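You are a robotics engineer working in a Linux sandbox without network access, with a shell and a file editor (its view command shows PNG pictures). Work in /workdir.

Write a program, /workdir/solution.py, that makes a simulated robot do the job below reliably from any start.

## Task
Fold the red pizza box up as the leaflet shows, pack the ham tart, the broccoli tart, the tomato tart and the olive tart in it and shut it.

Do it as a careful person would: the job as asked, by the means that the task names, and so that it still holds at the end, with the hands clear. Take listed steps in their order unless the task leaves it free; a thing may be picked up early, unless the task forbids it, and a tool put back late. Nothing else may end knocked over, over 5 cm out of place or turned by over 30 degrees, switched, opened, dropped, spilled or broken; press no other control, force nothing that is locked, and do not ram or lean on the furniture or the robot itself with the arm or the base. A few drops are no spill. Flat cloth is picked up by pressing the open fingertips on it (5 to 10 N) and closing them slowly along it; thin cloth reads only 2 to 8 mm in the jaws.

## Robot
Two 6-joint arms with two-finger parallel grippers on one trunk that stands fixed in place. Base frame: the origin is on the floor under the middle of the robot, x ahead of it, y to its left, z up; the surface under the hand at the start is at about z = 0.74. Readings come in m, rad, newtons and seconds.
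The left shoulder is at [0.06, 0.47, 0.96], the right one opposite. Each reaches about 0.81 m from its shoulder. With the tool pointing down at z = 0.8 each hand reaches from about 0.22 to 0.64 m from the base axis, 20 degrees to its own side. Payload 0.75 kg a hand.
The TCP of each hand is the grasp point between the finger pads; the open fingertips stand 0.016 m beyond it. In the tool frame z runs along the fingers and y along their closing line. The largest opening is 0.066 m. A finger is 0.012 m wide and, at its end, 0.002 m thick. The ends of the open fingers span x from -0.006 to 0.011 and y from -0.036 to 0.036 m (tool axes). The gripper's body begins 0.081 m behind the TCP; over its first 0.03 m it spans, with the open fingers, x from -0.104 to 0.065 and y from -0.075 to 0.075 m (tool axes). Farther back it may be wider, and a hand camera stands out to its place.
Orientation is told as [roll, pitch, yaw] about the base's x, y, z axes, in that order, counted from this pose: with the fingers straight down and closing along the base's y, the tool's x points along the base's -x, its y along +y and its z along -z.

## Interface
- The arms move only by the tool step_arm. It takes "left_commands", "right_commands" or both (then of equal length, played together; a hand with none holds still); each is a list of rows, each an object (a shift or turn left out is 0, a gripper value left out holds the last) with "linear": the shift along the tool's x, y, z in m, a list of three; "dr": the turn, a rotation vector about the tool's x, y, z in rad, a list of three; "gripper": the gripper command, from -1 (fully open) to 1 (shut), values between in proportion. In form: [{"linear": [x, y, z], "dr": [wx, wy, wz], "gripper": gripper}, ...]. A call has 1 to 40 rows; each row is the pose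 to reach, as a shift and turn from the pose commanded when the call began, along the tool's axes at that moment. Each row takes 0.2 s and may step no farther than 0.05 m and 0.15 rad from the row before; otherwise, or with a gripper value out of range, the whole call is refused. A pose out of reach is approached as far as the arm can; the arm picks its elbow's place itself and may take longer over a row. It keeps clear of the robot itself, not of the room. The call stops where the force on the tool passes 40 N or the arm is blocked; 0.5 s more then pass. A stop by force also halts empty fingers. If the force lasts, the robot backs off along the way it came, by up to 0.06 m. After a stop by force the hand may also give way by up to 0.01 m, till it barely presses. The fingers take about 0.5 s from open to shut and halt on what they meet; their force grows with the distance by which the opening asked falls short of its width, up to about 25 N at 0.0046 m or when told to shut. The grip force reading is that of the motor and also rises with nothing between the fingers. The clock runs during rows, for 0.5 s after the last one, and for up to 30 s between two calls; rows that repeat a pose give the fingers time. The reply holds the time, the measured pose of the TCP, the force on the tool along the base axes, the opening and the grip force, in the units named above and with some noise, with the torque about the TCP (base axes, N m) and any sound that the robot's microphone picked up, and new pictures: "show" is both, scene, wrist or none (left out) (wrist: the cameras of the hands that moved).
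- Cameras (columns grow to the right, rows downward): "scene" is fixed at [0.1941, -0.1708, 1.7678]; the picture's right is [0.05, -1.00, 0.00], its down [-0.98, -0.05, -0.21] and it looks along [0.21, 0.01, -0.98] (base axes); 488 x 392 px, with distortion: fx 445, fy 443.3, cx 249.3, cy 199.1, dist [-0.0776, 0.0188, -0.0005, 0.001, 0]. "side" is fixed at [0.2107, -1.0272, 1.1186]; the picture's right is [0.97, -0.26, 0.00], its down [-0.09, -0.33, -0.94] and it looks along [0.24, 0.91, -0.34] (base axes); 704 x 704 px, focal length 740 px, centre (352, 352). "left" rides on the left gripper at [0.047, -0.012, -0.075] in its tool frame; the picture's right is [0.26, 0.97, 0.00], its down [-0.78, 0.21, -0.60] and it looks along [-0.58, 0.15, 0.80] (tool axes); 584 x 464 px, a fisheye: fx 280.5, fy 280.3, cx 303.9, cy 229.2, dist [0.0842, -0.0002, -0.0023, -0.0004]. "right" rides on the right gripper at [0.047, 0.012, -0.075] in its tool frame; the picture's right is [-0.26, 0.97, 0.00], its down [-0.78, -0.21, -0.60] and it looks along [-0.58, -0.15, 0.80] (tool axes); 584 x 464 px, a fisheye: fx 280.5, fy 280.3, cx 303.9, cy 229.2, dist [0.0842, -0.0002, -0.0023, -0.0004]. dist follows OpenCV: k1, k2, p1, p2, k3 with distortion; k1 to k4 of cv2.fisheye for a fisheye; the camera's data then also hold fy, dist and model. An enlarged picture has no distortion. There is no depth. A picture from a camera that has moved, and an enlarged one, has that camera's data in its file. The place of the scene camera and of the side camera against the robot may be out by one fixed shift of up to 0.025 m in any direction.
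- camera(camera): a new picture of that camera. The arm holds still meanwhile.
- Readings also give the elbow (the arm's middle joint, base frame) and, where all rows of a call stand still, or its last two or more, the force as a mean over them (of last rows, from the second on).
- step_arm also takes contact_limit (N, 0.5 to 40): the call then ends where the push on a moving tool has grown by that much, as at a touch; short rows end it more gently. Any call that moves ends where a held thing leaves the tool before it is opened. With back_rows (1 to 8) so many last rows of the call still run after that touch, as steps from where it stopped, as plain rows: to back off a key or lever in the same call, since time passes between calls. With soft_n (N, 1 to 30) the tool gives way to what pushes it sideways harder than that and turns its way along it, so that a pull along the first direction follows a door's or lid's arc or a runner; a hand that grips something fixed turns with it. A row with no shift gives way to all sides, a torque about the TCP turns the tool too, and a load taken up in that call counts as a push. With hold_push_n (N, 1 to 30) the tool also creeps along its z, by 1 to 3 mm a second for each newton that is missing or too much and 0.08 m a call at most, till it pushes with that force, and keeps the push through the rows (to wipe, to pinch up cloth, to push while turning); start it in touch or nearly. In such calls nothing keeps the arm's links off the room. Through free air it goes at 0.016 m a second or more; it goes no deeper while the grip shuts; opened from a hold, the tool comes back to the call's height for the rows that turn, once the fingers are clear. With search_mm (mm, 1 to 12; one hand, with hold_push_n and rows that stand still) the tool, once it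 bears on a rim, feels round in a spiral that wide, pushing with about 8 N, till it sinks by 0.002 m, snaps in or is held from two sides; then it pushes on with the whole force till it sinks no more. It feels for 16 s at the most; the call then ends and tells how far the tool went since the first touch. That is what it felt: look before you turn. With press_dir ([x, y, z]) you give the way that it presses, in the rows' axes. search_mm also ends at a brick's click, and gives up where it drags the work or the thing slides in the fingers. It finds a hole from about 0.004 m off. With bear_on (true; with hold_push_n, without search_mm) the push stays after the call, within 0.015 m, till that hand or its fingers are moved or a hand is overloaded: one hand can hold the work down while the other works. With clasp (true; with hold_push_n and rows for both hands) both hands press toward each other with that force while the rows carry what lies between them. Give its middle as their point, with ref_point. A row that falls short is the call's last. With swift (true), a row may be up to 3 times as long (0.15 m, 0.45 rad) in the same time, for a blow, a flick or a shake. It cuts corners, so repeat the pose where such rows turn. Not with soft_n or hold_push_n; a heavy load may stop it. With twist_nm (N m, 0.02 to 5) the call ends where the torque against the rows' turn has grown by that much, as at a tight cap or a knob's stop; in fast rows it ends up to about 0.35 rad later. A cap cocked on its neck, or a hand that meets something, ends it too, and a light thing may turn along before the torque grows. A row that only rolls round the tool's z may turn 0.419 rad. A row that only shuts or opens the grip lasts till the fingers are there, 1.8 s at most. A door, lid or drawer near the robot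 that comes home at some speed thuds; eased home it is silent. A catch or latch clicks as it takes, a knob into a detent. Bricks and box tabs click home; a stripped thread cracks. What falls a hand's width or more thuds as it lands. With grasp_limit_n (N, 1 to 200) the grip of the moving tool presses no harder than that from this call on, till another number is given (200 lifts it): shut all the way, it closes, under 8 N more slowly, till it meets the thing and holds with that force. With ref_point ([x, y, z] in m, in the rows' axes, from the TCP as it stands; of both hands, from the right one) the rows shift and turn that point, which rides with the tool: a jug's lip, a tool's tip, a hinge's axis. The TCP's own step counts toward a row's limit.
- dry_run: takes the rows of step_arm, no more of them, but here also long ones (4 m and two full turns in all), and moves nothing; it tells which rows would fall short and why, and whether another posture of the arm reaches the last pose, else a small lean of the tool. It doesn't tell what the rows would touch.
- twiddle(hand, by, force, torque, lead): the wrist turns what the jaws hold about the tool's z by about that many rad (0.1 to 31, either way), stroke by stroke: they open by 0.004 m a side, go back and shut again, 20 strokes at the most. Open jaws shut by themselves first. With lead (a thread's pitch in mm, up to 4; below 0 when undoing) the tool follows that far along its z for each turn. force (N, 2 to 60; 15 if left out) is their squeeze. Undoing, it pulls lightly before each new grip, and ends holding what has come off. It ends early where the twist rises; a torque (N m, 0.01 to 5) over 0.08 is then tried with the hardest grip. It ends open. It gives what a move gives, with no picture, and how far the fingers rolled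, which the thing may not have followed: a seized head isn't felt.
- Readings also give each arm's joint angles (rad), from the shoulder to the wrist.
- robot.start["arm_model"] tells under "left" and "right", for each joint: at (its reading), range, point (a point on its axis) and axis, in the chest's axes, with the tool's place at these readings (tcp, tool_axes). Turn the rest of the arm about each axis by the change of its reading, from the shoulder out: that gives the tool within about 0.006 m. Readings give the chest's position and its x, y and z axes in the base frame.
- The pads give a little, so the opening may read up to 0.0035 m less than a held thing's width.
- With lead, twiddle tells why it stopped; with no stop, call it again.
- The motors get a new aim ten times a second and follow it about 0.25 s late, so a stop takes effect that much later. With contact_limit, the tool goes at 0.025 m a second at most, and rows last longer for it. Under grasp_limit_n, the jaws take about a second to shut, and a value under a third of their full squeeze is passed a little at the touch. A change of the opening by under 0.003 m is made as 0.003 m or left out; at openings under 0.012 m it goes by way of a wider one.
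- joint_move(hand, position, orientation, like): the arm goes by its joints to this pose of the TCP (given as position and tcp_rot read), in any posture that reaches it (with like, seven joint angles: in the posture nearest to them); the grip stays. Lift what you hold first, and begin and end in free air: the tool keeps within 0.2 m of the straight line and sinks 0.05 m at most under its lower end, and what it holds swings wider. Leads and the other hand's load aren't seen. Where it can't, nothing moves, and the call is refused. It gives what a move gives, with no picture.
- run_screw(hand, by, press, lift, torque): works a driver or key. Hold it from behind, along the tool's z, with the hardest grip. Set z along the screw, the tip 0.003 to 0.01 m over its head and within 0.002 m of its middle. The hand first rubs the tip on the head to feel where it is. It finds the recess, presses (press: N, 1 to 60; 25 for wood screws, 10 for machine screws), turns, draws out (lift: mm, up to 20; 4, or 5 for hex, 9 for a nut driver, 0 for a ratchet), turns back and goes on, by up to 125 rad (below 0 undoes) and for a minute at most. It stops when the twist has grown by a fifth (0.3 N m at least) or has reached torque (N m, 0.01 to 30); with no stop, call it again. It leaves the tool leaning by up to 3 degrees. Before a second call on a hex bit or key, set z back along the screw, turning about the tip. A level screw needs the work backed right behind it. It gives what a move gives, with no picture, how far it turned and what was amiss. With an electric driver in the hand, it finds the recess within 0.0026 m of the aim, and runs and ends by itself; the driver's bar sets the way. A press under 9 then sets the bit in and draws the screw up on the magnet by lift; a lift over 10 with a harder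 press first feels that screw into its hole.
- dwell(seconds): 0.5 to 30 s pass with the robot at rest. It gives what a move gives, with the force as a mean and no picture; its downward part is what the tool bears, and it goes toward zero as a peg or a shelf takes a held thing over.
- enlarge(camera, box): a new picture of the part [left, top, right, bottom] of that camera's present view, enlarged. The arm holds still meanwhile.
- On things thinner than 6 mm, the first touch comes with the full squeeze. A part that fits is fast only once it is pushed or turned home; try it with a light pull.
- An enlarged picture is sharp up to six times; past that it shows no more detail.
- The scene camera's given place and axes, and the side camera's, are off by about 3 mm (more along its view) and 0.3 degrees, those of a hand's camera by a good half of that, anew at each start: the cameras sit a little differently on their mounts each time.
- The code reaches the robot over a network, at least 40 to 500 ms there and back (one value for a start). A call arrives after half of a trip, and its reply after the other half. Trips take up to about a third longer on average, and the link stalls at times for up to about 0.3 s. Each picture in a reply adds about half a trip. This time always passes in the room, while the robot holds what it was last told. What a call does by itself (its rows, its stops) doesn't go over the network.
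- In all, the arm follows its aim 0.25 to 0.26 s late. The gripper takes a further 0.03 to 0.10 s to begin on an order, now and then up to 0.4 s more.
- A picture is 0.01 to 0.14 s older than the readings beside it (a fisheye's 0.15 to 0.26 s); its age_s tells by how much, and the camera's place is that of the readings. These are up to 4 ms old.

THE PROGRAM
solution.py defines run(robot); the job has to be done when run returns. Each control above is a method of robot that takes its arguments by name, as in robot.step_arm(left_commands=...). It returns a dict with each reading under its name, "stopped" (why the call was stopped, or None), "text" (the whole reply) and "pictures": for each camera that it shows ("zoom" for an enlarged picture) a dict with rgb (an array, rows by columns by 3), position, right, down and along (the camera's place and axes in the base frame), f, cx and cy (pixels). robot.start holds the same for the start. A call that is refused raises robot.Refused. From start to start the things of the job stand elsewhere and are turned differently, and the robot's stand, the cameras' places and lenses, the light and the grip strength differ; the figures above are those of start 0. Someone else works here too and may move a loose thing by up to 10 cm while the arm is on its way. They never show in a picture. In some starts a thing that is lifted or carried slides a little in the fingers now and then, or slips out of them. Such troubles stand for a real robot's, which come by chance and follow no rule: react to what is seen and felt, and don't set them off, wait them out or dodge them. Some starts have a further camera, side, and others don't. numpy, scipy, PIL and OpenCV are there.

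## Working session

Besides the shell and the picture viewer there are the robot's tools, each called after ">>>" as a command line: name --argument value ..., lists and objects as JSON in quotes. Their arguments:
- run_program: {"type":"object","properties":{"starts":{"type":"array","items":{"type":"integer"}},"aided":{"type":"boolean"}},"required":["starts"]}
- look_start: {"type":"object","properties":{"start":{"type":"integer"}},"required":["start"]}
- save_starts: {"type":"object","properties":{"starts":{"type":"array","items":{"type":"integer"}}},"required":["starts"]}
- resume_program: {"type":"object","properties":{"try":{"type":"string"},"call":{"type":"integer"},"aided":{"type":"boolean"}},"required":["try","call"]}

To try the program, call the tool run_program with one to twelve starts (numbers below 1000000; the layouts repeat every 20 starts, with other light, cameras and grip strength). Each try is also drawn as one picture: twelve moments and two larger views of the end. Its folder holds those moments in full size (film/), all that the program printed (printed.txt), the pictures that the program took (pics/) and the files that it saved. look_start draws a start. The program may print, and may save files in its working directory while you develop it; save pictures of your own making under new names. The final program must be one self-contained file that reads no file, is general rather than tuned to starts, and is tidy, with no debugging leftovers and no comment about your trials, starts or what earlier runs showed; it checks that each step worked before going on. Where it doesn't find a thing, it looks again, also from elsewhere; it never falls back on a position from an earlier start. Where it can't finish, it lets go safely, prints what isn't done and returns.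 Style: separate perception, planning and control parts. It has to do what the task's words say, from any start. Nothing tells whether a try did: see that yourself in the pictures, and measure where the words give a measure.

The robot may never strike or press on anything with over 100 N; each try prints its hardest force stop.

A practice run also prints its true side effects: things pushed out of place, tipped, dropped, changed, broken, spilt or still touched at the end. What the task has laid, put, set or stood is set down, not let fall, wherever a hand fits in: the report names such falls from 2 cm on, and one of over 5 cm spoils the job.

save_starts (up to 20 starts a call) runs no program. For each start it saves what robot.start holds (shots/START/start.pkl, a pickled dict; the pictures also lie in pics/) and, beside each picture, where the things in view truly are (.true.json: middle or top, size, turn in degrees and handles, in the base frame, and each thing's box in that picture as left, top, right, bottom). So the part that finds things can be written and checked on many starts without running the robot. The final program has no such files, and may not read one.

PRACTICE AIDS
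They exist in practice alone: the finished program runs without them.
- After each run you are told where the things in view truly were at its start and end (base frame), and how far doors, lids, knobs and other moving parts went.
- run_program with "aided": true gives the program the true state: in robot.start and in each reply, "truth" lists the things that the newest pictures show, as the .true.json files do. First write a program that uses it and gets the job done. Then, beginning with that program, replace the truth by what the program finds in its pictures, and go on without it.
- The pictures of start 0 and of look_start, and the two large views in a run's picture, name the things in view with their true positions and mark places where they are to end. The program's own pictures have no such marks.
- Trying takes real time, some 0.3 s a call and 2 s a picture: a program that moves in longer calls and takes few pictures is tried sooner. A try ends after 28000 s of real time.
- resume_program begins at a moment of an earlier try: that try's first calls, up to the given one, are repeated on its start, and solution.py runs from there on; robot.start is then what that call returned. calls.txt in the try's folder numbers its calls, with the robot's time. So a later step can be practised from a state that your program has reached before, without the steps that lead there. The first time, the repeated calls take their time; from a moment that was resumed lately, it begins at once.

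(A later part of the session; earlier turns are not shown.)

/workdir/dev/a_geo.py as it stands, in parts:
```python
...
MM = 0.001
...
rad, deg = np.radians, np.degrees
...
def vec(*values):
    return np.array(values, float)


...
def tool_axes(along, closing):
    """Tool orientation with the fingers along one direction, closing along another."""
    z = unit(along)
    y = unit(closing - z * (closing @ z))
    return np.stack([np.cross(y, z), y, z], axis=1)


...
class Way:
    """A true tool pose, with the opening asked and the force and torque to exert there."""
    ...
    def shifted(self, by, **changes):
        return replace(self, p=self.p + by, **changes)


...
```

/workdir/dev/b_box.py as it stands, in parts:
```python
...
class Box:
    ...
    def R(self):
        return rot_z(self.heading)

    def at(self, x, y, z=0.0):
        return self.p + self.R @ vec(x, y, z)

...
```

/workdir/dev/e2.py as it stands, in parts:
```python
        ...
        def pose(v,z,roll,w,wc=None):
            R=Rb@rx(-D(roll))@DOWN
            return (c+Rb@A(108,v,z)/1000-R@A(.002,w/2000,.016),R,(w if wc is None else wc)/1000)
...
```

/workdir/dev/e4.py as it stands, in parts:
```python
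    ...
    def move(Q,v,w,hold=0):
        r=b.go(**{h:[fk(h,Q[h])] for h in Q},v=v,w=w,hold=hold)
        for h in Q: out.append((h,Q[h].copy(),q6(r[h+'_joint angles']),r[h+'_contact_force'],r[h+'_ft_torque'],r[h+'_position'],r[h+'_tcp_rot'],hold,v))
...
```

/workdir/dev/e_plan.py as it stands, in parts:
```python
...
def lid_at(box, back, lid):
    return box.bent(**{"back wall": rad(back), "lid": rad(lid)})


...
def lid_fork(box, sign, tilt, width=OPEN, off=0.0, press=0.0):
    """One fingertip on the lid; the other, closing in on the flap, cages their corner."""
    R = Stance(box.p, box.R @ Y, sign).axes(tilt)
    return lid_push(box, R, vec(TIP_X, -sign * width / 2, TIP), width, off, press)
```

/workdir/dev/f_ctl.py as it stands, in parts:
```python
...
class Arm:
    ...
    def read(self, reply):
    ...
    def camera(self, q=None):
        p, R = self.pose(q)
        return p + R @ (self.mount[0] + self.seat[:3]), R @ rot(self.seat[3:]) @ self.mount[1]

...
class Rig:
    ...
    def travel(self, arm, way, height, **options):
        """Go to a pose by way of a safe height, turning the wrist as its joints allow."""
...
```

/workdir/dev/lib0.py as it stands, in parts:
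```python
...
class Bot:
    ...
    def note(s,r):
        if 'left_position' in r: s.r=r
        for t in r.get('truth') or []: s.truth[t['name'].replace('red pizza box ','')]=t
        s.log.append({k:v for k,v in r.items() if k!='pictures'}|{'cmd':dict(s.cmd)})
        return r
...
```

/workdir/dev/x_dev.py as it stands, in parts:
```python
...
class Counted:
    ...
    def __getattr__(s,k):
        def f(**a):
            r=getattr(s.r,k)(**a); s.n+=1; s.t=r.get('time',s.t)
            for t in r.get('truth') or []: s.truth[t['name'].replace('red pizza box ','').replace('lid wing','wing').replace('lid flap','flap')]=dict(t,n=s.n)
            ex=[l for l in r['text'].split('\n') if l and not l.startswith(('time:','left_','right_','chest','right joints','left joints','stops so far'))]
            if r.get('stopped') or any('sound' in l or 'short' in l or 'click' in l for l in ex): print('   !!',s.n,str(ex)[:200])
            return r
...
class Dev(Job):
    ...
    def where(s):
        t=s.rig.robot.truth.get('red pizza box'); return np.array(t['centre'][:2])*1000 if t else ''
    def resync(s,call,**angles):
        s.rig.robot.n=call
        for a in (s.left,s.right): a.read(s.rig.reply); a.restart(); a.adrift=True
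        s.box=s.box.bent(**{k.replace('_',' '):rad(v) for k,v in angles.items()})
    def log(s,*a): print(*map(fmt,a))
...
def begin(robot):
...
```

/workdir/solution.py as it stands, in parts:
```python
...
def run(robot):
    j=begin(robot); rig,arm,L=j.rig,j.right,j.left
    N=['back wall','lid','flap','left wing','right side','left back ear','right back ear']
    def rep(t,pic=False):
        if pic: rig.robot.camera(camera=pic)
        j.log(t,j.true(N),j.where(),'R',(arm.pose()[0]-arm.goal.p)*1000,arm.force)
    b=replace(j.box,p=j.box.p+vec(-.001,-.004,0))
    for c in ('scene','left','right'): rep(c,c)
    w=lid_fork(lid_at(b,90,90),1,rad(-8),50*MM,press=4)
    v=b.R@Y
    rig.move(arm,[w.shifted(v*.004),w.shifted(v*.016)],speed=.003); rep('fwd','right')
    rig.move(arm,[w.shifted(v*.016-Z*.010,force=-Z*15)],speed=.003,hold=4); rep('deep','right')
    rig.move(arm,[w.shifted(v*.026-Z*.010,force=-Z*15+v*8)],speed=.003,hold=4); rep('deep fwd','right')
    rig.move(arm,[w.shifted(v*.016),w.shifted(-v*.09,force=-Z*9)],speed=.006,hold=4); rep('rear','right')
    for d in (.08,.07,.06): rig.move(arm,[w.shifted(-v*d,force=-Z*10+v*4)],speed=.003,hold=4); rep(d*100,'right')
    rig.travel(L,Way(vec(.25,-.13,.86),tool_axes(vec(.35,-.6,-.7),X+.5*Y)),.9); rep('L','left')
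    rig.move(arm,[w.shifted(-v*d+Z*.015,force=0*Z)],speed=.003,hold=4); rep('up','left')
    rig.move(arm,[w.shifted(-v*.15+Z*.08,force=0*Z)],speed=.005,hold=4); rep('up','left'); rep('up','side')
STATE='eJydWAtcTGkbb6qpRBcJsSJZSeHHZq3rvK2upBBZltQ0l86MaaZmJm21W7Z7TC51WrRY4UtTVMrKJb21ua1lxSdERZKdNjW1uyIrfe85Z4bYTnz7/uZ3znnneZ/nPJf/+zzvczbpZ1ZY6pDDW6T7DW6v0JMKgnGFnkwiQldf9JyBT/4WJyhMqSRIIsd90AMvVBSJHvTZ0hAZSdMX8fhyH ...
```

>>> resume_program --try "050_start0" --call 620 --aided true

```text
start 0: the program ran to its end; ended at 1643 s after 24 calls; force stops 0; side effects: none; picture: runs/051_start0/film.png
truly, at the start (base frame, m): red pizza box middle [0.376, -0.22, 0.741], turned -171.0 degrees; ham tart middle [0.365, 0.156, 0.758], turned 80.0 degrees; red pizza box inside top [0.376, -0.221, 0.743], turned -171.0 degrees; broccoli tart middle [0.377, 0.021, 0.759], turned 151.0 degrees; tomato tart middle [0.457, 0.164, 0.759], turned 106.0 degrees; olive tart middle [0.536, -0.019, 0.756], turned -139.0 degrees; red pizza box front wall middle [0.358, -0.103, 0.741], turned to -0.0 degrees (shut 90.0, open 0.0); red pizza box wall top middle [0.354, -0.073, 0.741], turned to -0.0 degrees (shut 90.0, open 0.0); red pizza box right front ear middle [0.247, -0.121, 0.741], turned to -0.0 degrees (shut 90.0, open 0.0); red pizza box inner wall middle [0.349, -0.044, 0.741], turned to -0.0 degrees (shut 90.0, open 0.0); red pizza box right side middle [0.264, -0.237, 0.741], turned to 0.0 degrees (shut 90.0, open 0.0); serving slate middle [0.46, 0.085, 0.744], turned -90.0 degrees; red pizza box left front ear middle [0.47, -0.087, 0.741], turned to -0.0 degrees (shut 90.0, open 0.0); red pizza box left side middle [0.488, -0.203, 0.741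], turned to 0.0 degrees (shut 90.0, open 0.0); red pizza box back wall middle [0.394, -0.337, 0.741], turned to -0.0 degrees (shut 90.0, open 0.0); red pizza box right back ear middle [0.282, -0.353, 0.741], turned to 0.0 degrees (shut 90.0, open 0.0)
truly, at the end (base frame, m): red pizza box middle [0.407, -0.318, 0.742], turned 180.0 degrees; ham tart middle [0.365, 0.156, 0.758], turned 80.0 degrees; broccoli tart middle [0.377, 0.021, 0.759], turned 151.0 degrees; tomato tart middle [0.457, 0.164, 0.759], turned 106.0 degrees; olive tart middle [0.543, -0.015, 0.756], turned -144.0 degrees; red pizza box lid middle [0.407, -0.325, 0.8], turned to 88.8 degrees (shut 90.0, open 0.0); red pizza box wall top middle [0.407, -0.229, 0.795], turned to 88.5 degrees (shut 90.0, open 0.0); red pizza box lid flap middle [0.407, -0.238, 0.784], turned to 90.0 degrees (shut 90.0, open 0.0); red pizza box right lid wing middle [0.325, -0.321, 0.78], turned to 91.5 degrees (shut 90.0, open 0.0); red pizza box right side middle [0.32, -0.318, 0.768], turned to 89.5 degrees (shut 90.0, open 0.0); red pizza box inner wall middle [0.407, -0.233, 0.769], turned to 90.7 degrees (shut 90.0, open 0.0); red pizza box front wall middle [0.407, -0.226, 0.768], turned to 89.5 degrees (shut 90.0, open 0.0); red pizza box left lid wing middle [0.489, -0.321, 0.78], turned to 90.7 degrees (shut 90.0, open 0.0); red pizza box right front ear middle [0.35, -0.229, 0.768], turned to 89.6 degrees (shut 90.0, open 0.0); red pizza box left side middle [0.494, -0.318, 0.768], turned to 89.5 degrees (shut 90.0, open 0.0); red pizza box back wall middle [0.407, -0.411, 0.768], turned to 87.3 degrees (shut 90.0, open 0.0)
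truly, parts that move: red pizza box front wall turns from 90 (shut) to 0 (open) degrees: -0 at the start, -0 to 89.5 on the way, 89.5 at the end; red pizza box wall top turns from 90 (shut) to 0 (open) degrees: -0 at the start, -0 to 93.1 on the way, 88.5 at the end; red pizza box right front ear turns from 90 (shut) to 0 (open) degrees: -0 at the start, -0 to 89.6 on the way, 89.6 at the end; red pizza box inner wall turns from 90 (shut) to 0 (open) degrees: -0 at the start, -0 to 90.7 on the way, 90.7 at the end; red pizza box right side turns from 90 (shut) to 0 (open) degrees: 0 at the start, 0 to 89.7 on the way, 89.5 at the end; red pizza box left front ear turns from 90 (shut) to 0 (open) degrees: -0 at the start, -0 to 89.6 on the way, 89.6 at the end; red pizza box left side turns from 90 (shut) to 0 (open) degrees: 0 at the start, 0 to 89.8 on the way, 89.5 at the end; red pizza box back wall turns from 90 (shut) to 0 (open) degrees: -0 at the start, -0.7 to 90.3 on the way, 87.3 at the end
scene T?+92+91+91+90+?+? [ 409. -238.] R [-2.2 -1.  -5.9] [5.1 5.  2.8]
left T?+92+91+91+90+?+? [ 409. -238.] R [-2.2 -1.  -5.9] [5.1 5.  2.8]
right T?+92+91+91+90+?+? [ 409. -238.] R [-2.2 -1.  -5.9] [5.1 5.  2.8]
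fwd T?+91+91+91+90+?+? [ 409. -238.] R [-1.3 -1.9 -2.6] [ -9.2 -10.1   1.1]
deep T?+92+91+91+90+?+? [ 409. -238.] R [-1.2 -0.7  3.8] [-1.7 -1.  21.6]
deep fwd T?+92+91+91+90+?+? [ 412. -226.] R [0.3 1.  3.8] [ -3.4 -12.3  16.2]
rear T?+93+89+91+90+?+? [ 407. -318.] R [-3.1  2.1 -5.5] [ 9.  10.  -0.1]
8.0 T?+92+89+91+90+?+? [ 407. -318.] R [-3.4  2.5 -4. ] [-8.7 -8.3  2.6]
7.0 T?+92+89+91+90+?+? [ 407. -318.] R [-4.3  2.6 -4.4] [-8.9 -8.3  2.6]
6.0 T?+91+89+91+90+?+? [ 407. -318.] R [-4.3  2.5 -3.9] [-7.8 -8.7  2.6]
L T?+91+89+91+90+?+? [ 407. -318.] R [-4.3  2.6 -3.8] [-9.2 -7.5  1.7]
up T?+89+90+91+90+?+? [ 407. -318.] R [-1.5  1.1 -2. ] [-0.2  1.3 -6.6]
up T?+89+90+91+90+?+? [ 407. -318.] R [ 0.8  0.7 -0.8] [10.2  6.8 -4.1]
up T87+89+90+?+90+?+89 [ 407. -318.] R [ 0.8  0.7 -0.8] [10.2  6.8 -4.1]
```

```bash
cd /workdir; tail -26 runs/051_start0/calls.txt | cut -c1-200 | head -14; sed -i "s/any('sound' in l or/any('heard' in l or 'sound' in l or/" dev/x_dev.py
cat > dev/e20.py <<'E'
def run(robot):
    j=begin(robot); rig,arm,L=j.rig,j.right,j.left
    N=['back wall','lid','flap']
    def rep(t,pic='side'):
        rig.robot.camera(camera=pic); T=rig.robot.truth
        j.log(t,[T[n]['now'] for n in N if n in T and T[n]['n']==rig.robot.n],j.where(),'flap',(np.array(T['flap']['centre'])-T['inner wall']['centre'])*1000,'R',(arm.pose()[0]-arm.goal.p)*1000,arm.force)
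    b=replace(j.box,p=j.box.p+vec(-.001,-.004,0)); v=b.R@Y
    rep('start','right')
    w=lid_fork(lid_at(b,90,90),1,rad(-8),50*MM,press=4)
    def test(name,ways):
        rig.move(arm,[w]+ways,speed=.003,hold=4); rep(name,'right')
        rig.move(arm,[replace(arm.goal,force=0*Z).shifted(Z*(w.p[2]+.028-arm.goal.p[2]))],speed=.004,hold=2); rep('   up','right')
    test('fwd',[w.shifted(v*.014)])
    test('deep',[w.shifted(-Z*.010,force=-Z*15)])
    test('fwd+deep',[w.shifted(v*.016),w.shifted(v*.016-Z*.010,force=-Z*15)])
    test('fwd+deep+fwd',[w.shifted(v*.016),w.shifted(v*.016-Z*.010,force=-Z*15),w.shifted(v*.026-Z*.010,force=-Z*15+v*8)])
E
./mk e20.py runs/050_start0/ck_shut.pkl
```

```text
619 1587.0 s enlarge
620 1603.0 s dwell
621 1603.3 s camera
622 1603.8 s camera
623 1604.3 s camera
624 1606.5 s step_arm
625 1606.9 s camera
626 1609.5 s step_arm
627 1609.9 s camera
628 1612.4 s step_arm
629 1612.8 s camera
630 1618.8 s step_arm
631 1619.1 s camera
632 1621.7 s step_arm
```

>>> resume_program --try "050_start0" --call 620 --aided true

```text
start 0: the program ran to its end; ended at 1640 s after 17 calls; force stops 0; side effects: none; picture: runs/052_start0/film.png
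truly, at the start (base frame, m): red pizza box middle [0.376, -0.22, 0.741], turned -171.0 degrees; ham tart middle [0.365, 0.156, 0.758], turned 80.0 degrees; red pizza box inside top [0.376, -0.221, 0.743], turned -171.0 degrees; broccoli tart middle [0.377, 0.021, 0.759], turned 151.0 degrees; tomato tart middle [0.457, 0.164, 0.759], turned 106.0 degrees; olive tart middle [0.536, -0.019, 0.756], turned -139.0 degrees; red pizza box front wall middle [0.358, -0.103, 0.741], turned to -0.0 degrees (shut 90.0, open 0.0); red pizza box wall top middle [0.354, -0.073, 0.741], turned to -0.0 degrees (shut 90.0, open 0.0); red pizza box right front ear middle [0.247, -0.121, 0.741], turned to -0.0 degrees (shut 90.0, open 0.0); red pizza box inner wall middle [0.349, -0.044, 0.741], turned to -0.0 degrees (shut 90.0, open 0.0); red pizza box right side middle [0.264, -0.237, 0.741], turned to 0.0 degrees (shut 90.0, open 0.0); serving slate middle [0.46, 0.085, 0.744], turned -90.0 degrees; red pizza box left front ear middle [0.47, -0.087, 0.741], turned to -0.0 degrees (shut 90.0, open 0.0); red pizza box left side middle [0.488, -0.203, 0.741], turned to 0.0 degrees (shut 90.0, open 0.0); red pizza box back wall middle [0.394, -0.337, 0.741], turned to -0.0 degrees (shut 90.0, open 0.0); red pizza box right back ear middle [0.282, -0.353, 0.741], turned to 0.0 degrees (shut 90.0, open 0.0)
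truly, at the end (base frame, m): red pizza box middle [0.407, -0.237, 0.742], turned 178.0 degrees; ham tart middle [0.365, 0.156, 0.758], turned 80.0 degrees; broccoli tart middle [0.377, 0.021, 0.759], turned 151.0 degrees; tomato tart middle [0.457, 0.164, 0.759], turned 106.0 degrees; olive tart middle [0.543, -0.015, 0.756], turned -144.0 degrees; red pizza box wall top middle [0.41, -0.149, 0.795], turned to 88.5 degrees (shut 90.0, open 0.0); red pizza box lid flap middle [0.41, -0.158, 0.8], turned to 92.0 degrees (shut 90.0, open 0.0); red pizza box front wall middle [0.411, -0.145, 0.768], turned to 89.5 degrees (shut 90.0, open 0.0); red pizza box inner wall middle [0.41, -0.152, 0.769], turned to 90.7 degrees (shut 90.0, open 0.0); red pizza box right front ear middle [0.353, -0.147, 0.768], turned to 89.6 degrees (shut 90.0, open 0.0); red pizza box lid middle [0.407, -0.246, 0.808], turned to 84.1 degrees (shut 90.0, open 0.0); red pizza box right lid wing middle [0.326, -0.236, 0.788], turned to 91.3 degrees (shut 90.0, open 0.0); red pizza box right side middle [0.321, -0.234, 0.768], turned to 89.6 degrees (shut 90.0, open 0.0); red pizza box left side middle [0.494, -0.24, 0.768], turned to 89.6 degrees (shut 90.0, open 0.0); serving slate middle [0.46, 0.085, 0.744], turned -90.0 degrees; red pizza box right back ear middle [0.347, -0.323, 0.768], turned to 89.4 degrees (shut 90.0, open 0.0)
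truly, parts that move: red pizza box front wall turns from 90 (shut) to 0 (open) degrees: -0 at the start, -0 to 89.5 on the way, 89.5 at the end; red pizza box wall top turns from 90 (shut) to 0 (open) degrees: -0 at the start, -0 to 88.5 on the way, 88.5 at the end; red pizza box right front ear turns from 90 (shut) to 0 (open) degrees: -0 at the start, -0 to 89.6 on the way, 89.6 at the end; red pizza box inner wall turns from 90 (shut) to 0 (open) degrees: -0 at the start, -0 to 90.7 on the way, 90.7 at the end; red pizza box right side turns from 90 (shut) to 0 (open) degrees: 0 at the start, 0 to 89.6 on the way, 89.6 at the end; red pizza box left front ear turns from 90 (shut) to 0 (open) degrees: -0 at the start, -0 to -0 on the way, -0 at the end; red pizza box left side turns from 90 (shut) to 0 (open) degrees: 0 at the start, 0 to 89.6 on the way, 89.6 at the end; red pizza box back wall turns from 90 (shut) to 0 (open) degrees: -0 at the start, -0 to 90.5 on the way, 86.9 at the end
start [90.4, 91.8, 91.2]  flap [ 0. -5. -3.] R [-2.2 -1.  -5.9] [5.1 5.  2.8]
fwd [90.0, 91.0, 90.6]  flap [ 0. -4.  1.] R [-0.9 -1.9 -2.6] [-9.4 -9.7  1.8]
   up [84.4, 91.9] [ 409. -239.] flap [ 0. -5. 30.] R [-0.5 -0.3 -2.6] [ 1.2  1.  -6.7]
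deep [94.0, 91.8] [ 409. -240.] flap [ 0. -7. -3.] R [-1.2  0.6  4.3] [ 0.1  1.1 20.9]
   up [83.4, 92.1] [ 409. -240.] flap [ 0. -5. 33.] R [-1.2 -0.3 -2.4] [-0.4 -1.  -6.3]
fwd+deep [90.5, 91.8] [ 409. -240.] flap [-1. -5. -3.] R [-1.3 -0.9  3.5] [-3.4 -2.  18.5]
   up [84.2, 91.9] [ 409. -241.] flap [ 0. -5. 30.] R [-0.7 -0.5 -1.9] [-1.4 -1.5 -8. ]
fwd+deep+fwd [90.5, 91.7, 93.3] [ 409. -237.] flap [ 0. -6. -1.] R [-0.7  4.4  7.4] [ -6.  -11.6  18.4]
   up [84.1, 92.0] [ 407. -237.] flap [ 0. -6. 31.] R [-2.8  0.5 -2.9] [-0.9 -1.  -7. ]
```

```bash
cd /workdir && python3 - <<'E'
s=open('dev/e20.py').read()
s=s[:s.index("    def test")].replace("[T[n]['now'] for n in N if n in T and T[n]['n']==rig.robot.n]","[T[n]['now'] if n in T and T[n]['n']==rig.robot.n else 0 for n in N]")
s+='''    def test(name,ways,dwell=0):
        rig.move(arm,[w]+ways,speed=.003,hold=4); rep(name,'right')
        if dwell: rig.note(rig.robot.dwell(seconds=dwell)); rep('   dwelt','right')
        rig.move(arm,[replace(arm.goal,force=0*Z).shifted(Z*(w.p[2]+.028-arm.goal.p[2]))],speed=.004,hold=2); rep('   up','right')
        return rig.robot.truth['lid']['now']>86.5
    (test('level',[w.shifted(Z*.002)],10) or test('level fwd',[w.shifted(v*.012),w.shifted(v*.012+Z*.003)],10)
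     or test('back',[w.shifted(-v*.008)]) or test('deep back',[w.shifted(-Z*.010,force=-Z*15),w.shifted(-Z*.010-v*.008,force=-Z*15)])
     or test('mid back',[w.shifted(-v*.002,force=-Z*9),w.shifted(-v*.016,force=-Z*9)]))
    rig.move(arm,[arm.goal.shifted(Z*.04)])
    for _ in range(2): rig.note(rig.robot.dwell(seconds=30)); rep('wait','right')
'''
open('dev/e20.py','w').write(s)
E
./mk e20.py runs/050_start0/ck_shut.pkl
```

```text
(no output)
```

>>> resume_program --try "050_start0" --call 620 --aided true

```text
start 0: the program ran to its end; ended at 1730 s after 30 calls; force stops 0; side effects: none; picture: runs/053_start0/film.png
truly, at the start (base frame, m): red pizza box middle [0.376, -0.22, 0.741], turned -171.0 degrees; ham tart middle [0.365, 0.156, 0.758], turned 80.0 degrees; red pizza box inside top [0.376, -0.221, 0.743], turned -171.0 degrees; broccoli tart middle [0.377, 0.021, 0.759], turned 151.0 degrees; tomato tart middle [0.457, 0.164, 0.759], turned 106.0 degrees; olive tart middle [0.536, -0.019, 0.756], turned -139.0 degrees; red pizza box front wall middle [0.358, -0.103, 0.741], turned to -0.0 degrees (shut 90.0, open 0.0); red pizza box wall top middle [0.354, -0.073, 0.741], turned to -0.0 degrees (shut 90.0, open 0.0); red pizza box right front ear middle [0.247, -0.121, 0.741], turned to -0.0 degrees (shut 90.0, open 0.0); red pizza box inner wall middle [0.349, -0.044, 0.741], turned to -0.0 degrees (shut 90.0, open 0.0); red pizza box right side middle [0.264, -0.237, 0.741], turned to 0.0 degrees (shut 90.0, open 0.0); serving slate middle [0.46, 0.085, 0.744], turned -90.0 degrees; red pizza box left front ear middle [0.47, -0.087, 0.741], turned to -0.0 degrees (shut 90.0, open 0.0); red pizza box left side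 middle [0.488, -0.203, 0.741], turned to 0.0 degrees (shut 90.0, open 0.0); red pizza box back wall middle [0.394, -0.337, 0.741], turned to -0.0 degrees (shut 90.0, open 0.0); red pizza box right back ear middle [0.282, -0.353, 0.741], turned to 0.0 degrees (shut 90.0, open 0.0)
truly, at the end (base frame, m): red pizza box middle [0.407, -0.252, 0.742], turned 179.0 degrees; ham tart middle [0.365, 0.156, 0.758], turned 80.0 degrees; broccoli tart middle [0.377, 0.021, 0.759], turned 151.0 degrees; tomato tart middle [0.457, 0.164, 0.759], turned 106.0 degrees; olive tart middle [0.543, -0.015, 0.756], turned -144.0 degrees; red pizza box lid flap middle [0.409, -0.173, 0.805], turned to 92.2 degrees (shut 90.0, open 0.0); red pizza box wall top middle [0.41, -0.163, 0.795], turned to 88.5 degrees (shut 90.0, open 0.0); red pizza box inner wall middle [0.41, -0.167, 0.769], turned to 90.7 degrees (shut 90.0, open 0.0); red pizza box front wall middle [0.41, -0.16, 0.768], turned to 89.5 degrees (shut 90.0, open 0.0); red pizza box lid middle [0.407, -0.261, 0.81], turned to 82.6 degrees (shut 90.0, open 0.0); red pizza box right front ear middle [0.352, -0.162, 0.768], turned to 89.6 degrees (shut 90.0, open 0.0); red pizza box right lid wing middle [0.326, -0.252, 0.791], turned to 91.3 degrees (shut 90.0, open 0.0); red pizza box right side middle [0.321, -0.249, 0.768], turned to 89.6 degrees (shut 90.0, open 0.0); red pizza box left side middle [0.494, -0.254, 0.768], turned to 89.7 degrees (shut 90.0, open 0.0); serving slate middle [0.46, 0.085, 0.744], turned -90.0 degrees; red pizza box right back ear middle [0.348, -0.339, 0.768], turned to 89.4 degrees (shut 90.0, open 0.0)
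truly, parts that move: red pizza box front wall turns from 90 (shut) to 0 (open) degrees: -0 at the start, -0 to 89.5 on the way, 89.5 at the end; red pizza box wall top turns from 90 (shut) to 0 (open) degrees: -0 at the start, -0 to 88.5 on the way, 88.5 at the end; red pizza box right front ear turns from 90 (shut) to 0 (open) degrees: -0 at the start, -0 to 89.6 on the way, 89.6 at the end; red pizza box inner wall turns from 90 (shut) to 0 (open) degrees: -0 at the start, -0 to 90.7 on the way, 90.7 at the end; red pizza box right side turns from 90 (shut) to 0 (open) degrees: 0 at the start, 0 to 89.6 on the way, 89.6 at the end; red pizza box left front ear turns from 90 (shut) to 0 (open) degrees: -0 at the start, -0 to -0 on the way, -0 at the end; red pizza box left side turns from 90 (shut) to 0 (open) degrees: 0 at the start, 0 to 89.7 on the way, 89.7 at the end; red pizza box back wall turns from 90 (shut) to 0 (open) degrees: -0 at the start, -0 to 90.4 on the way, 87.7 at the end
start [90.4, 91.8, 91.2]  flap [ 0. -5. -3.] R [-2.2 -1.  -5.9] [5.1 5.  2.8]
level [89.6, 92.1, 90.6]  flap [ 0. -5. -2.] R [-2.1 -0.1 -6.4] [ 7.3  8.7 -5.9]
   dwelt [89.6, 92.1, 90.6]  flap [ 0. -5. -2.] R [-2.1 -0.1 -6.4] [ 7.9  8.3 -6.1]
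   up [0, 83.4, 92.1] [ 409. -239.] flap [ 0. -6. 33.] R [-0.8 -0.2 -2.2] [ 1.3  0.7 -7.1]
level fwd [0, 91.1, 91.5] [ 409. -239.] flap [ 0. -5.  6.] R [ 0.4 -1.1 -1.3] [-5.1 -4.5 -3.4]
   dwelt [0, 91.1, 91.5] [ 409. -239.] flap [ 0. -5.  6.] R [ 0.4 -1.1 -1.3] [-4.5 -4.6 -4.2]
   up [0, 84.0, 92.0] [ 409. -240.] flap [ 0. -6. 31.] R [ 0.2 -1.1 -2.1] [ 1.7  1.3 -5.9]
back [87.8, 94.4, 91.4] [ 409. -241.] flap [-1. -7. -3.] R [-2.5  0.5 -5.7] [ 8.4 10.2 -3.9]
   up [0, 83.0, 92.1] [ 409. -241.] flap [ 0. -6. 34.] R [-0.8  0.1 -2.3] [ 0.   1.2 -6.9]
deep back [0, 94.5, 90.2] [ 409. -241.] flap [ 0. -7. -3.] R [-0.2  5.5  4.6] [ 6.7 11.  17. ]
   up [0, 83.1, 92.1] [ 408. -244.] flap [ 0. -6. 34.] R [-0.6  0.5 -1.8] [ 3.1  2.1 -5.8]
mid back [87.7, 94.5, 89.9] [ 408. -250.] flap [ 0. -6. -3.] R [-3.6  2.6 -5.9] [ 9.3 12.1  1.4]
   up [0, 82.6, 92.2] [ 407. -252.] flap [-1. -6. 36.] R [ 0.1  1.  -0. ] [ 1.9  1.7 -6.2]
wait [0, 82.6, 92.2] [ 407. -252.] flap [-1. -6. 36.] R [-0.  -0.4 -2.3] [-0.6 -0.1 -7.1]
wait [0, 82.6, 92.2] [ 407. -252.] flap [-1. -6. 36.] R [ 0.1 -0.3 -2.2] [-0.2 -0.4 -5.7]
```

```bash
cd /workdir && python3 - <<'E'
s=open('dev/e20.py').read()
s=s[:s.index("    def test")]
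s+='''    rig.travel(L,Way(vec(.25,-.13,.86),tool_axes(vec(.35,-.6,-.7),X+.5*Y)),.9); rep('L','left')
    for k in range(4):
        rig.note(rig.robot.dwell(seconds=30)); rep('dwelt','right')
        for h in (.010,.02):
            rig.move(arm,[w.shifted(Z*h,force=0*Z)],speed=.003,hold=2); rep('   up','right')
        if rig.robot.truth['lid']['now']>88.5: break
        if k<3: rig.move(arm,[w.shifted(0*Z,force=-Z*9)],speed=.003,hold=2)
    for h in (.03,.04,.06,.09,.13): rig.move(arm,[w.shifted(Z*h,force=0*Z)],speed=.004,hold=2); rep(h*100,'right')
    rep('side')
'''
open('dev/e20.py','w').write(s)
E
./mk e20.py runs/050_start0/ck_shut.pkl
```

```text
(no output)
```

>>> resume_program --try "050_start0" --call 620 --aided true

```text
start 0: the program ran to its end; ended at 1776 s after 41 calls; force stops 0; side effects: none; picture: runs/054_start0/film.png
truly, at the start (base frame, m): red pizza box middle [0.376, -0.22, 0.741], turned -171.0 degrees; ham tart middle [0.365, 0.156, 0.758], turned 80.0 degrees; red pizza box inside top [0.376, -0.221, 0.743], turned -171.0 degrees; broccoli tart middle [0.377, 0.021, 0.759], turned 151.0 degrees; tomato tart middle [0.457, 0.164, 0.759], turned 106.0 degrees; olive tart middle [0.536, -0.019, 0.756], turned -139.0 degrees; red pizza box front wall middle [0.358, -0.103, 0.741], turned to -0.0 degrees (shut 90.0, open 0.0); red pizza box wall top middle [0.354, -0.073, 0.741], turned to -0.0 degrees (shut 90.0, open 0.0); red pizza box right front ear middle [0.247, -0.121, 0.741], turned to -0.0 degrees (shut 90.0, open 0.0); red pizza box inner wall middle [0.349, -0.044, 0.741], turned to -0.0 degrees (shut 90.0, open 0.0); red pizza box right side middle [0.264, -0.237, 0.741], turned to 0.0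 degrees (shut 90.0, open 0.0); serving slate middle [0.46, 0.085, 0.744], turned -90.0 degrees; red pizza box left front ear middle [0.47, -0.087, 0.741], turned to -0.0 degrees (shut 90.0, open 0.0); red pizza box left side middle [0.488, -0.203, 0.741], turned to 0.0 degrees (shut 90.0, open 0.0); red pizza box back wall middle [0.394, -0.337, 0.741], turned to -0.0 degrees (shut 90.0, open 0.0); red pizza box right back ear middle [0.282, -0.353, 0.741], turned to 0.0 degrees (shut 90.0, open 0.0)
truly, at the end (base frame, m): red pizza box middle [0.409, -0.24, 0.742], turned 178.0 degrees; ham tart middle [0.365, 0.156, 0.758], turned 80.0 degrees; broccoli tart middle [0.377, 0.021, 0.759], turned 151.0 degrees; tomato tart middle [0.457, 0.164, 0.759], turned 106.0 degrees; olive tart middle [0.543, -0.015, 0.756], turned -144.0 degrees; red pizza box wall top middle [0.412, -0.152, 0.795], turned to 88.5 degrees (shut 90.0, open 0.0); red pizza box lid flap middle [0.412, -0.161, 0.793], turned to 91.4 degrees (shut 90.0, open 0.0); red pizza box right front ear middle [0.355, -0.15, 0.768], turned to 89.6 degrees (shut 90.0, open 0.0); red pizza box right lid wing middle [0.328, -0.24, 0.785], turned to 91.3 degrees (shut 90.0, open 0.0); red pizza box right side middle [0.322, -0.237, 0.768], turned to 89.6 degrees (shut 90.0, open 0.0); red pizza box lid middle [0.409, -0.248, 0.805], turned to 86.1 degrees (shut 90.0, open 0.0); red pizza box front wall middle [0.412, -0.148, 0.768], turned to 89.5 degrees (shut 90.0, open 0.0); red pizza box left side middle [0.496, -0.243, 0.768], turned to 89.6 degrees (shut 90.0, open 0.0); red pizza box right back ear middle [0.349, -0.327, 0.768], turned to 89.4 degrees (shut 90.0, open 0.0); red pizza box back wall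 middle [0.406, -0.333, 0.768], turned to 87.1 degrees (shut 90.0, open 0.0); serving slate middle [0.46, 0.085, 0.744], turned -90.0 degrees
truly, parts that move: red pizza box front wall turns from 90 (shut) to 0 (open) degrees: -0 at the start, -0 to 89.5 on the way, 89.5 at the end; red pizza box wall top turns from 90 (shut) to 0 (open) degrees: -0 at the start, -0 to 88.5 on the way, 88.5 at the end; red pizza box right front ear turns from 90 (shut) to 0 (open) degrees: -0 at the start, -0 to 89.6 on the way, 89.6 at the end; red pizza box inner wall turns from 90 (shut) to 0 (open) degrees: -0 at the start, -0 to 90.8 on the way, 90.8 at the end; red pizza box right side turns from 90 (shut) to 0 (open) degrees: 0 at the start, 0 to 89.6 on the way, 89.6 at the end; red pizza box left front ear turns from 90 (shut) to 0 (open) degrees: -0 at the start, -0 to -0 on the way, -0 at the end; red pizza box left side turns from 90 (shut) to 0 (open) degrees: 0 at the start, 0 to 89.6 on the way, 89.6 at the end; red pizza box back wall turns from 90 (shut) to 0 (open) degrees: -0 at the start, -0 to 90.4 on the way, 87.1 at the end
start [90.4, 91.8, 91.2]  flap [ 0. -5. -3.] R [-2.2 -1.  -5.9] [5.1 5.  2.8]
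L [90.4, 91.8, 91.1] [ 409. -238.] flap [ 0. -5. -3.] R [-2.1 -1.1 -5.6] [4.8 6.1 2.5]
dwelt [90.3, 91.9, 90.6] [ 409. -238.] flap [ 0. -4. -3.] R [-2.1 -1.2 -5.6] [4.6 4.7 2.1]
   up [87.9, 88.9, 90.2] [ 409. -238.] flap [ 0. -4. 13.] R [-0.7  0.8 -1.7] [ 9.4 10.4 -4.7]
   up [87.1, 85.9, 91.4] [ 409. -238.] flap [ 0. -5. 25.] R [-0.8  0.1 -1.8] [ 2.   1.1 -6.5]
dwelt [87.7, 94.1, 91.4] [ 409. -239.] flap [ 0. -7. -2.] R [-2.2 -0.9 -5. ] [1.3 0.9 4.1]
   up [87.4, 89.8, 91.4] [ 409. -239.] flap [ 0. -6. 12.] R [-1.2 -0.6 -3.2] [-2.3 -1.9 -7. ]
   up [87.1, 86.0, 91.4] [ 409. -239.] flap [ 0. -6. 24.] R [-0.7 -0.4 -2.2] [ 1.8  2.3 -6.5]
dwelt [87.7, 94.1, 91.4] [ 409. -239.] flap [ 0. -6. -2.] R [-1.9 -0.9 -4.8] [0.4 1.1 4.2]
   up [87.4, 89.5, 91.4] [ 409. -240.] flap [ 0. -5. 13.] R [-1.1 -0.9 -2.2] [-0.3 -1.  -6.9]
   up [87.1, 86.1, 91.4] [ 409. -240.] flap [ 0. -5. 24.] R [-0.4 -0.2 -2. ] [-1.9 -0.7 -6.3]
dwelt [87.8, 93.9, 91.4] [ 409. -240.] flap [ 0. -7. -2.] R [-1.6 -0.7 -4.5] [1.6 2.1 4.2]
   up [87.4, 89.5, 91.4] [ 409. -240.] flap [ 0. -6. 13.] R [-1.2 -0.5 -2. ] [-0.9 -0.6 -6.5]
   up [87.1, 86.1, 91.4] [ 409. -240.] flap [ 0. -5. 24.] R [-1.  -0.6 -2.4] [-1.2 -1.3 -6.5]
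3.0 [87.1, 86.1, 91.4] [ 409. -240.] flap [ 0. -5. 24.] R [-0.5 -0.3 -2.4] [-0.2 -0.9 -7.8]
4.0 [87.1, 86.1, 91.4] [ 409. -240.] flap [ 0. -5. 24.] R [-0.6 -0.3 -2.6] [-0.7 -0.3 -7.5]
6.0 [87.1, 86.1, 91.4] [ 409. -240.] flap [ 0. -5. 24.] R [-0.5 -0.  -2.8] [ 0.4 -0.1 -7.7]
9.0 [87.1, 86.1, 91.4] [ 409. -240.] flap [ 0. -5. 24.] R [-0.1  0.3 -1.6] [ 0.7  1.7 -5.6]
13.0 [87.1, 86.1, 91.4] [ 409. -240.] flap [ 0. -5. 24.] R [-0.1 -0.1 -2.3] [ 0.  -0.1 -7.3]
side [87.1, 86.1, 91.4] [ 409. -240.] flap [ 0. -5. 24.] R [-0.1 -0.1 -2.3] [ 0.  -0.1 -7.3]
```

```bash
cd /workdir && python3 - <<'E'
s=open('dev/e20.py').read()
s=s[:s.index("    rig.travel(L")]
s+='''    rig.move(arm,[w.shifted(Z*.002,force=0*Z)],speed=.003,hold=3); rep('light','right')
    rig.move(arm,[w.shifted(Z*.15,force=0*Z)],speed=.03,hold=2); rep('off','right')
    for k in range(3): rig.note(rig.robot.dwell(seconds=3)); rep('dwelt','right')
    rig.travel(L,Way(b.at(-.03,.135,.045),tool_axes(vec(.25,-.7,-.66),X+.3*Y),0.),.85); rep('L','right')
    rig.move(L,[L.goal.shifted(-v*.04)],speed=.005); rep('nudged','right')
    rig.move(L,[L.goal.shifted(v*.04)],speed=.005); rep('away','right')
    rig.note(rig.robot.dwell(seconds=10)); rep('side')
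'''
open('dev/e20.py','w').write(s)
E
./mk e20.py runs/050_start0/ck_shut.pkl
```

```text
(no output)
```

>>> resume_program --try "050_start0" --call 620 --aided true

```text
start 0: the program ran to its end; ended at 1643 s after 19 calls; force stops 0; side effects: none; picture: runs/055_start0/film.png
truly, at the start (base frame, m): red pizza box middle [0.376, -0.22, 0.741], turned -171.0 degrees; ham tart middle [0.365, 0.156, 0.758], turned 80.0 degrees; red pizza box inside top [0.376, -0.221, 0.743], turned -171.0 degrees; broccoli tart middle [0.377, 0.021, 0.759], turned 151.0 degrees; tomato tart middle [0.457, 0.164, 0.759], turned 106.0 degrees; olive tart middle [0.536, -0.019, 0.756], turned -139.0 degrees; red pizza box front wall middle [0.358, -0.103, 0.741], turned to -0.0 degrees (shut 90.0, open 0.0); red pizza box wall top middle [0.354, -0.073, 0.741], turned to -0.0 degrees (shut 90.0, open 0.0); red pizza box right front ear middle [0.247, -0.121, 0.741], turned to -0.0 degrees (shut 90.0, open 0.0); red pizza box inner wall middle [0.349, -0.044, 0.741], turned to -0.0 degrees (shut 90.0, open 0.0); red pizza box right side middle [0.264, -0.237, 0.741], turned to 0.0 degrees (shut 90.0, open 0.0); serving slate middle [0.46, 0.085, 0.744], turned -90.0 degrees; red pizza box left front ear middle [0.47, -0.087, 0.741], turned to -0.0 degrees (shut 90.0, open 0.0); red pizza box left side middle [0.488, -0.203, 0.741], turned to 0.0 degrees (shut 90.0, open 0.0); red pizza box back wall middle [0.394, -0.337, 0.741], turned to -0.0 degrees (shut 90.0, open 0.0); red pizza box right back ear middle [0.282, -0.353, 0.741], turned to 0.0 degrees (shut 90.0, open 0.0)
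truly, at the end (base frame, m): red pizza box middle [0.409, -0.248, 0.741], turned 179.0 degrees; ham tart middle [0.365, 0.156, 0.758], turned 80.0 degrees; red pizza box inside top [0.409, -0.25, 0.743], turned 179.0 degrees; broccoli tart middle [0.377, 0.021, 0.759], turned 151.0 degrees; tomato tart middle [0.457, 0.164, 0.759], turned 106.0 degrees; olive tart middle [0.543, -0.015, 0.756], turned -144.0 degrees; red pizza box front wall middle [0.41, -0.156, 0.768], turned to 89.5 degrees (shut 90.0, open 0.0); red pizza box wall top middle [0.41, -0.16, 0.795], turned to 88.5 degrees (shut 90.0, open 0.0); red pizza box inner wall middle [0.41, -0.163, 0.769], turned to 90.7 degrees (shut 90.0, open 0.0); red pizza box lid flap middle [0.408, -0.306, 0.942], turned to 91.7 degrees (shut 90.0, open 0.0); red pizza box right side middle [0.322, -0.247, 0.768], turned to 89.5 degrees (shut 90.0, open 0.0); red pizza box left side middle [0.496, -0.249, 0.768], turned to 89.5 degrees (shut 90.0, open 0.0); serving slate middle [0.46, 0.085, 0.744], turned -90.0 degrees; red pizza box right lid wing middle [0.326, -0.328, 0.863], turned to 91.5 degrees (shut 90.0, open 0.0); red pizza box lid middle [0.407, -0.351, 0.866], turned to 55.5 degrees (shut 90.0, open 0.0); red pizza box left lid wing middle [0.489, -0.331, 0.863], turned to 90.7 degrees (shut 90.0, open 0.0)
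truly, parts that move: red pizza box front wall turns from 90 (shut) to 0 (open) degrees: -0 at the start, -0 to 89.5 on the way, 89.5 at the end; red pizza box wall top turns from 90 (shut) to 0 (open) degrees: -0 at the start, -0 to 88.5 on the way, 88.5 at the end; red pizza box right front ear turns from 90 (shut) to 0 (open) degrees: -0 at the start, -0 to 89.6 on the way, 89.6 at the end; red pizza box inner wall turns from 90 (shut) to 0 (open) degrees: -0 at the start, -0 to 90.7 on the way, 90.7 at the end; red pizza box right side turns from 90 (shut) to 0 (open) degrees: 0 at the start, 0 to 89.5 on the way, 89.5 at the end; red pizza box left front ear turns from 90 (shut) to 0 (open) degrees: -0 at the start, -0 to -0 on the way, -0 at the end; red pizza box left side turns from 90 (shut) to 0 (open) degrees: 0 at the start, 0 to 89.5 on the way, 89.5 at the end; red pizza box back wall turns from 90 (shut) to 0 (open) degrees: -0 at the start, -0 to 90.4 on the way, 50 at the end
start [90.4, 91.8, 91.2]  flap [ 0. -5. -3.] R [-2.2 -1.  -5.9] [5.1 5.  2.8]
light [0, 91.1, 90.7] [ 409. -238.] flap [ 0. -4.  4.] R [-0.3  1.3 -1.6] [ 8.7 10.8 -5.3]
off [82.3, 60.1, 91.8] [ 409. -238.] flap [ -1. -34. 113.] R [-0.3  0.1 -1.6] [-0.2  0.  -6.7]
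dwelt [82.3, 60.1, 91.8] [ 409. -238.] flap [ -1. -34. 113.] R [-0.3  0.1 -1.5] [-0.3 -1.2 -6.3]
dwelt [82.3, 60.1, 91.8] [ 409. -238.] flap [ -1. -34. 113.] R [-0.2  0.1 -1.5] [ 0.3 -0.7 -6.7]
dwelt [82.3, 60.1, 91.8] [ 409. -238.] flap [ -1. -34. 113.] R [-0.2  0.1 -1.5] [-1.3 -0.2 -6.7]
L [82.3, 60.1, 91.8] [ 409. -238.] flap [ -1. -34. 113.] R [-0.3  0.1 -1.5] [-0.3 -1.  -6. ]
nudged [0, 55.5, 91.7] [ 409. -248.] flap [  -2. -143.  173.] R [ 1.4 -2.   0.1] [-1.4 -4.  -6.8]
away [0, 55.5, 91.7] [ 409. -248.] flap [  -2. -143.  173.] R [ 0.9 -1.5  0.6] [ 1.4 -0.6 -5.7]
side [0, 55.5, 91.7] [ 409. -248.] flap [  -2. -143.  173.] R [ 0.9 -1.5  0.6] [ 0.3  0.2 -4.8]
```

```bash
cd /workdir && tail -1 runs/051_start0/calls.txt; python3 - <<'E'
s=open('dev/e20.py').read()
s=s[:s.index("    rig.move(arm,[w.shifted(Z*.002")]
s+='''    j.resync(645); b=replace(b,p=b.p+vec(-.002,-.08,0))
    rig.note(rig.robot.dwell(seconds=20)); rep('wait','right')
    rig.travel(L,Way(b.at(-.05,.125,.045),tool_axes(vec(.25,-.7,-.6),X+.3*Y),0.),.85); rep('L','right')
    for k in range(4): rig.move(L,[L.goal.shifted(-v*.008)],speed=.002); rep('nudged','right')
    rig.move(L,[L.goal.shifted(v*.04)],speed=.005); rep('away','right')
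    rig.note(rig.robot.dwell(seconds=10)); rep('side')
'''
open('dev/e20.py','w').write(s)
E
./mk e20.py runs/050_start0/ck_shut.pkl
```

```text
644 1642.7 s camera
```

>>> resume_program --try "051_start0" --call 644 --aided true

```text
start 0: the program ran to its end; ended at 1693 s after 18 calls; force stops 0; side effects: quiche box lid is still touched; picture: runs/056_start0/film.png
truly, at the start (base frame, m): red pizza box middle [0.376, -0.22, 0.741], turned -171.0 degrees; ham tart middle [0.365, 0.156, 0.758], turned 80.0 degrees; red pizza box inside top [0.376, -0.221, 0.743], turned -171.0 degrees; broccoli tart middle [0.377, 0.021, 0.759], turned 151.0 degrees; tomato tart middle [0.457, 0.164, 0.759], turned 106.0 degrees; olive tart middle [0.536, -0.019, 0.756], turned -139.0 degrees; red pizza box front wall middle [0.358, -0.103, 0.741], turned to -0.0 degrees (shut 90.0, open 0.0); red pizza box wall top middle [0.354, -0.073, 0.741], turned to -0.0 degrees (shut 90.0, open 0.0); red pizza box right front ear middle [0.247, -0.121, 0.741], turned to -0.0 degrees (shut 90.0, open 0.0); red pizza box inner wall middle [0.349, -0.044, 0.741], turned to -0.0 degrees (shut 90.0, open 0.0); red pizza box right side middle [0.264, -0.237, 0.741], turned to 0.0 degrees (shut 90.0, open 0.0); serving slate middle [0.46, 0.085, 0.744], turned -90.0 degrees; red pizza box left front ear middle [0.47, -0.087, 0.741], turned to -0.0 degrees (shut 90.0, open 0.0); red pizza box left side middle [0.488, -0.203, 0.741], turned to 0.0 degrees (shut 90.0, open 0.0); red pizza box back wall middle [0.394, -0.337, 0.741], turned to -0.0 degrees (shut 90.0, open 0.0); red pizza box right back ear middle [0.282, -0.353, 0.741], turned to 0.0 degrees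 (shut 90.0, open 0.0)
truly, at the end (base frame, m): red pizza box middle [0.407, -0.324, 0.741], turned -178.0 degrees; ham tart middle [0.365, 0.156, 0.758], turned 80.0 degrees; broccoli tart middle [0.377, 0.021, 0.759], turned 151.0 degrees; tomato tart middle [0.457, 0.164, 0.759], turned 106.0 degrees; olive tart middle [0.543, -0.015, 0.756], turned -144.0 degrees; red pizza box lid flap middle [0.405, -0.258, 0.853], turned to 91.8 degrees (shut 90.0, open 0.0); red pizza box right front ear middle [0.347, -0.238, 0.768], turned to 89.6 degrees (shut 90.0, open 0.0); red pizza box lid middle [0.408, -0.344, 0.834], turned to 68.3 degrees (shut 90.0, open 0.0); red pizza box front wall middle [0.404, -0.233, 0.768], turned to 89.5 degrees (shut 90.0, open 0.0); red pizza box wall top middle [0.405, -0.236, 0.795], turned to 88.5 degrees (shut 90.0, open 0.0); red pizza box inner wall middle [0.405, -0.24, 0.769], turned to 90.7 degrees (shut 90.0, open 0.0); red pizza box right lid wing middle [0.326, -0.334, 0.817], turned to 91.4 degrees (shut 90.0, open 0.0); red pizza box left lid wing middle [0.489, -0.329, 0.817], turned to 90.7 degrees (shut 90.0, open 0.0); red pizza box right side middle [0.321, -0.327, 0.768], turned to 89.5 degrees (shut 90.0, open 0.0); red pizza box left side middle [0.494, -0.322, 0.768], turned to 89.5 degrees (shut 90.0, open 0.0); red pizza box back wall middle [0.41, -0.419, 0.768], turned to 84.6 degrees (shut 90.0, open 0.0)
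truly, parts that move: red pizza box front wall turns from 90 (shut) to 0 (open) degrees: -0 at the start, -0 to 89.5 on the way, 89.5 at the end; red pizza box wall top turns from 90 (shut) to 0 (open) degrees: -0 at the start, -0 to 88.5 on the way, 88.5 at the end; red pizza box right front ear turns from 90 (shut) to 0 (open) degrees: -0 at the start, -0 to 89.6 on the way, 89.6 at the end; red pizza box inner wall turns from 90 (shut) to 0 (open) degrees: -0 at the start, -0 to 90.7 on the way, 90.7 at the end; red pizza box right side turns from 90 (shut) to 0 (open) degrees: 0 at the start, 0 to 89.5 on the way, 89.5 at the end; red pizza box left front ear turns from 90 (shut) to 0 (open) degrees: -0 at the start, -0 to -0 on the way, -0 at the end; red pizza box left side turns from 90 (shut) to 0 (open) degrees: 0 at the start, 0 to 89.5 on the way, 89.5 at the end; red pizza box back wall turns from 90 (shut) to 0 (open) degrees: -0 at the start, -0 to 90.5 on the way, 84.6 at the end
start [87.3, 88.8, 90.0] [ 407. -318.] flap [ 0. -5. 15.] R [-2.2 -1.  -5.9] [5.1 5.  2.8]
wait [87.3, 88.8, 90.0] [ 407. -318.] flap [ 0. -5. 15.] R [-0.1  0.  -0. ] [10.6  7.3 -2.6]
L [87.3, 88.8, 90.0] [ 407. -318.] flap [ 0. -5. 15.] R [ 0.  -0.1 -0. ] [10.4  6.3 -3.5]
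nudged [87.3, 88.8, 90.0] [ 407. -318.] flap [ 0. -5. 15.] R [ 0.  -0.1 -0. ] [10.3  6.6 -4.3]
nudged [87.3, 88.8, 90.0] [ 407. -318.] flap [ 0. -5. 15.] R [ 0.  -0.1 -0. ] [ 9.9  5.5 -2.8]
nudged [84.5, 68.1, 91.8] [ 407. -323.] flap [  1. -19.  85.] R [-0.  -0.3  0.1] [10.3  6.4 -3. ]
   !! 657 ['left hand out of reach, approached as far as the arm can: row 3 (row 3: joint 2 at its end (1 is at the shoulder); short by 0.004 m and 0.0 rad)']
nudged [84.6, 68.3, 91.8] [ 407. -324.] flap [  0. -18.  84.] R [-0.  -0.3  0.1] [10.5  7.  -3.2]
away [84.6, 68.3, 91.8] [ 407. -324.] flap [  0. -18.  84.] R [-0.  -0.3  0.1] [ 8.8  7.  -2.9]
side [84.6, 68.3, 91.8] [ 407. -324.] flap [  0. -18.  84.] R [-0.  -0.3  0.1] [10.3  6.3 -3.4]
```

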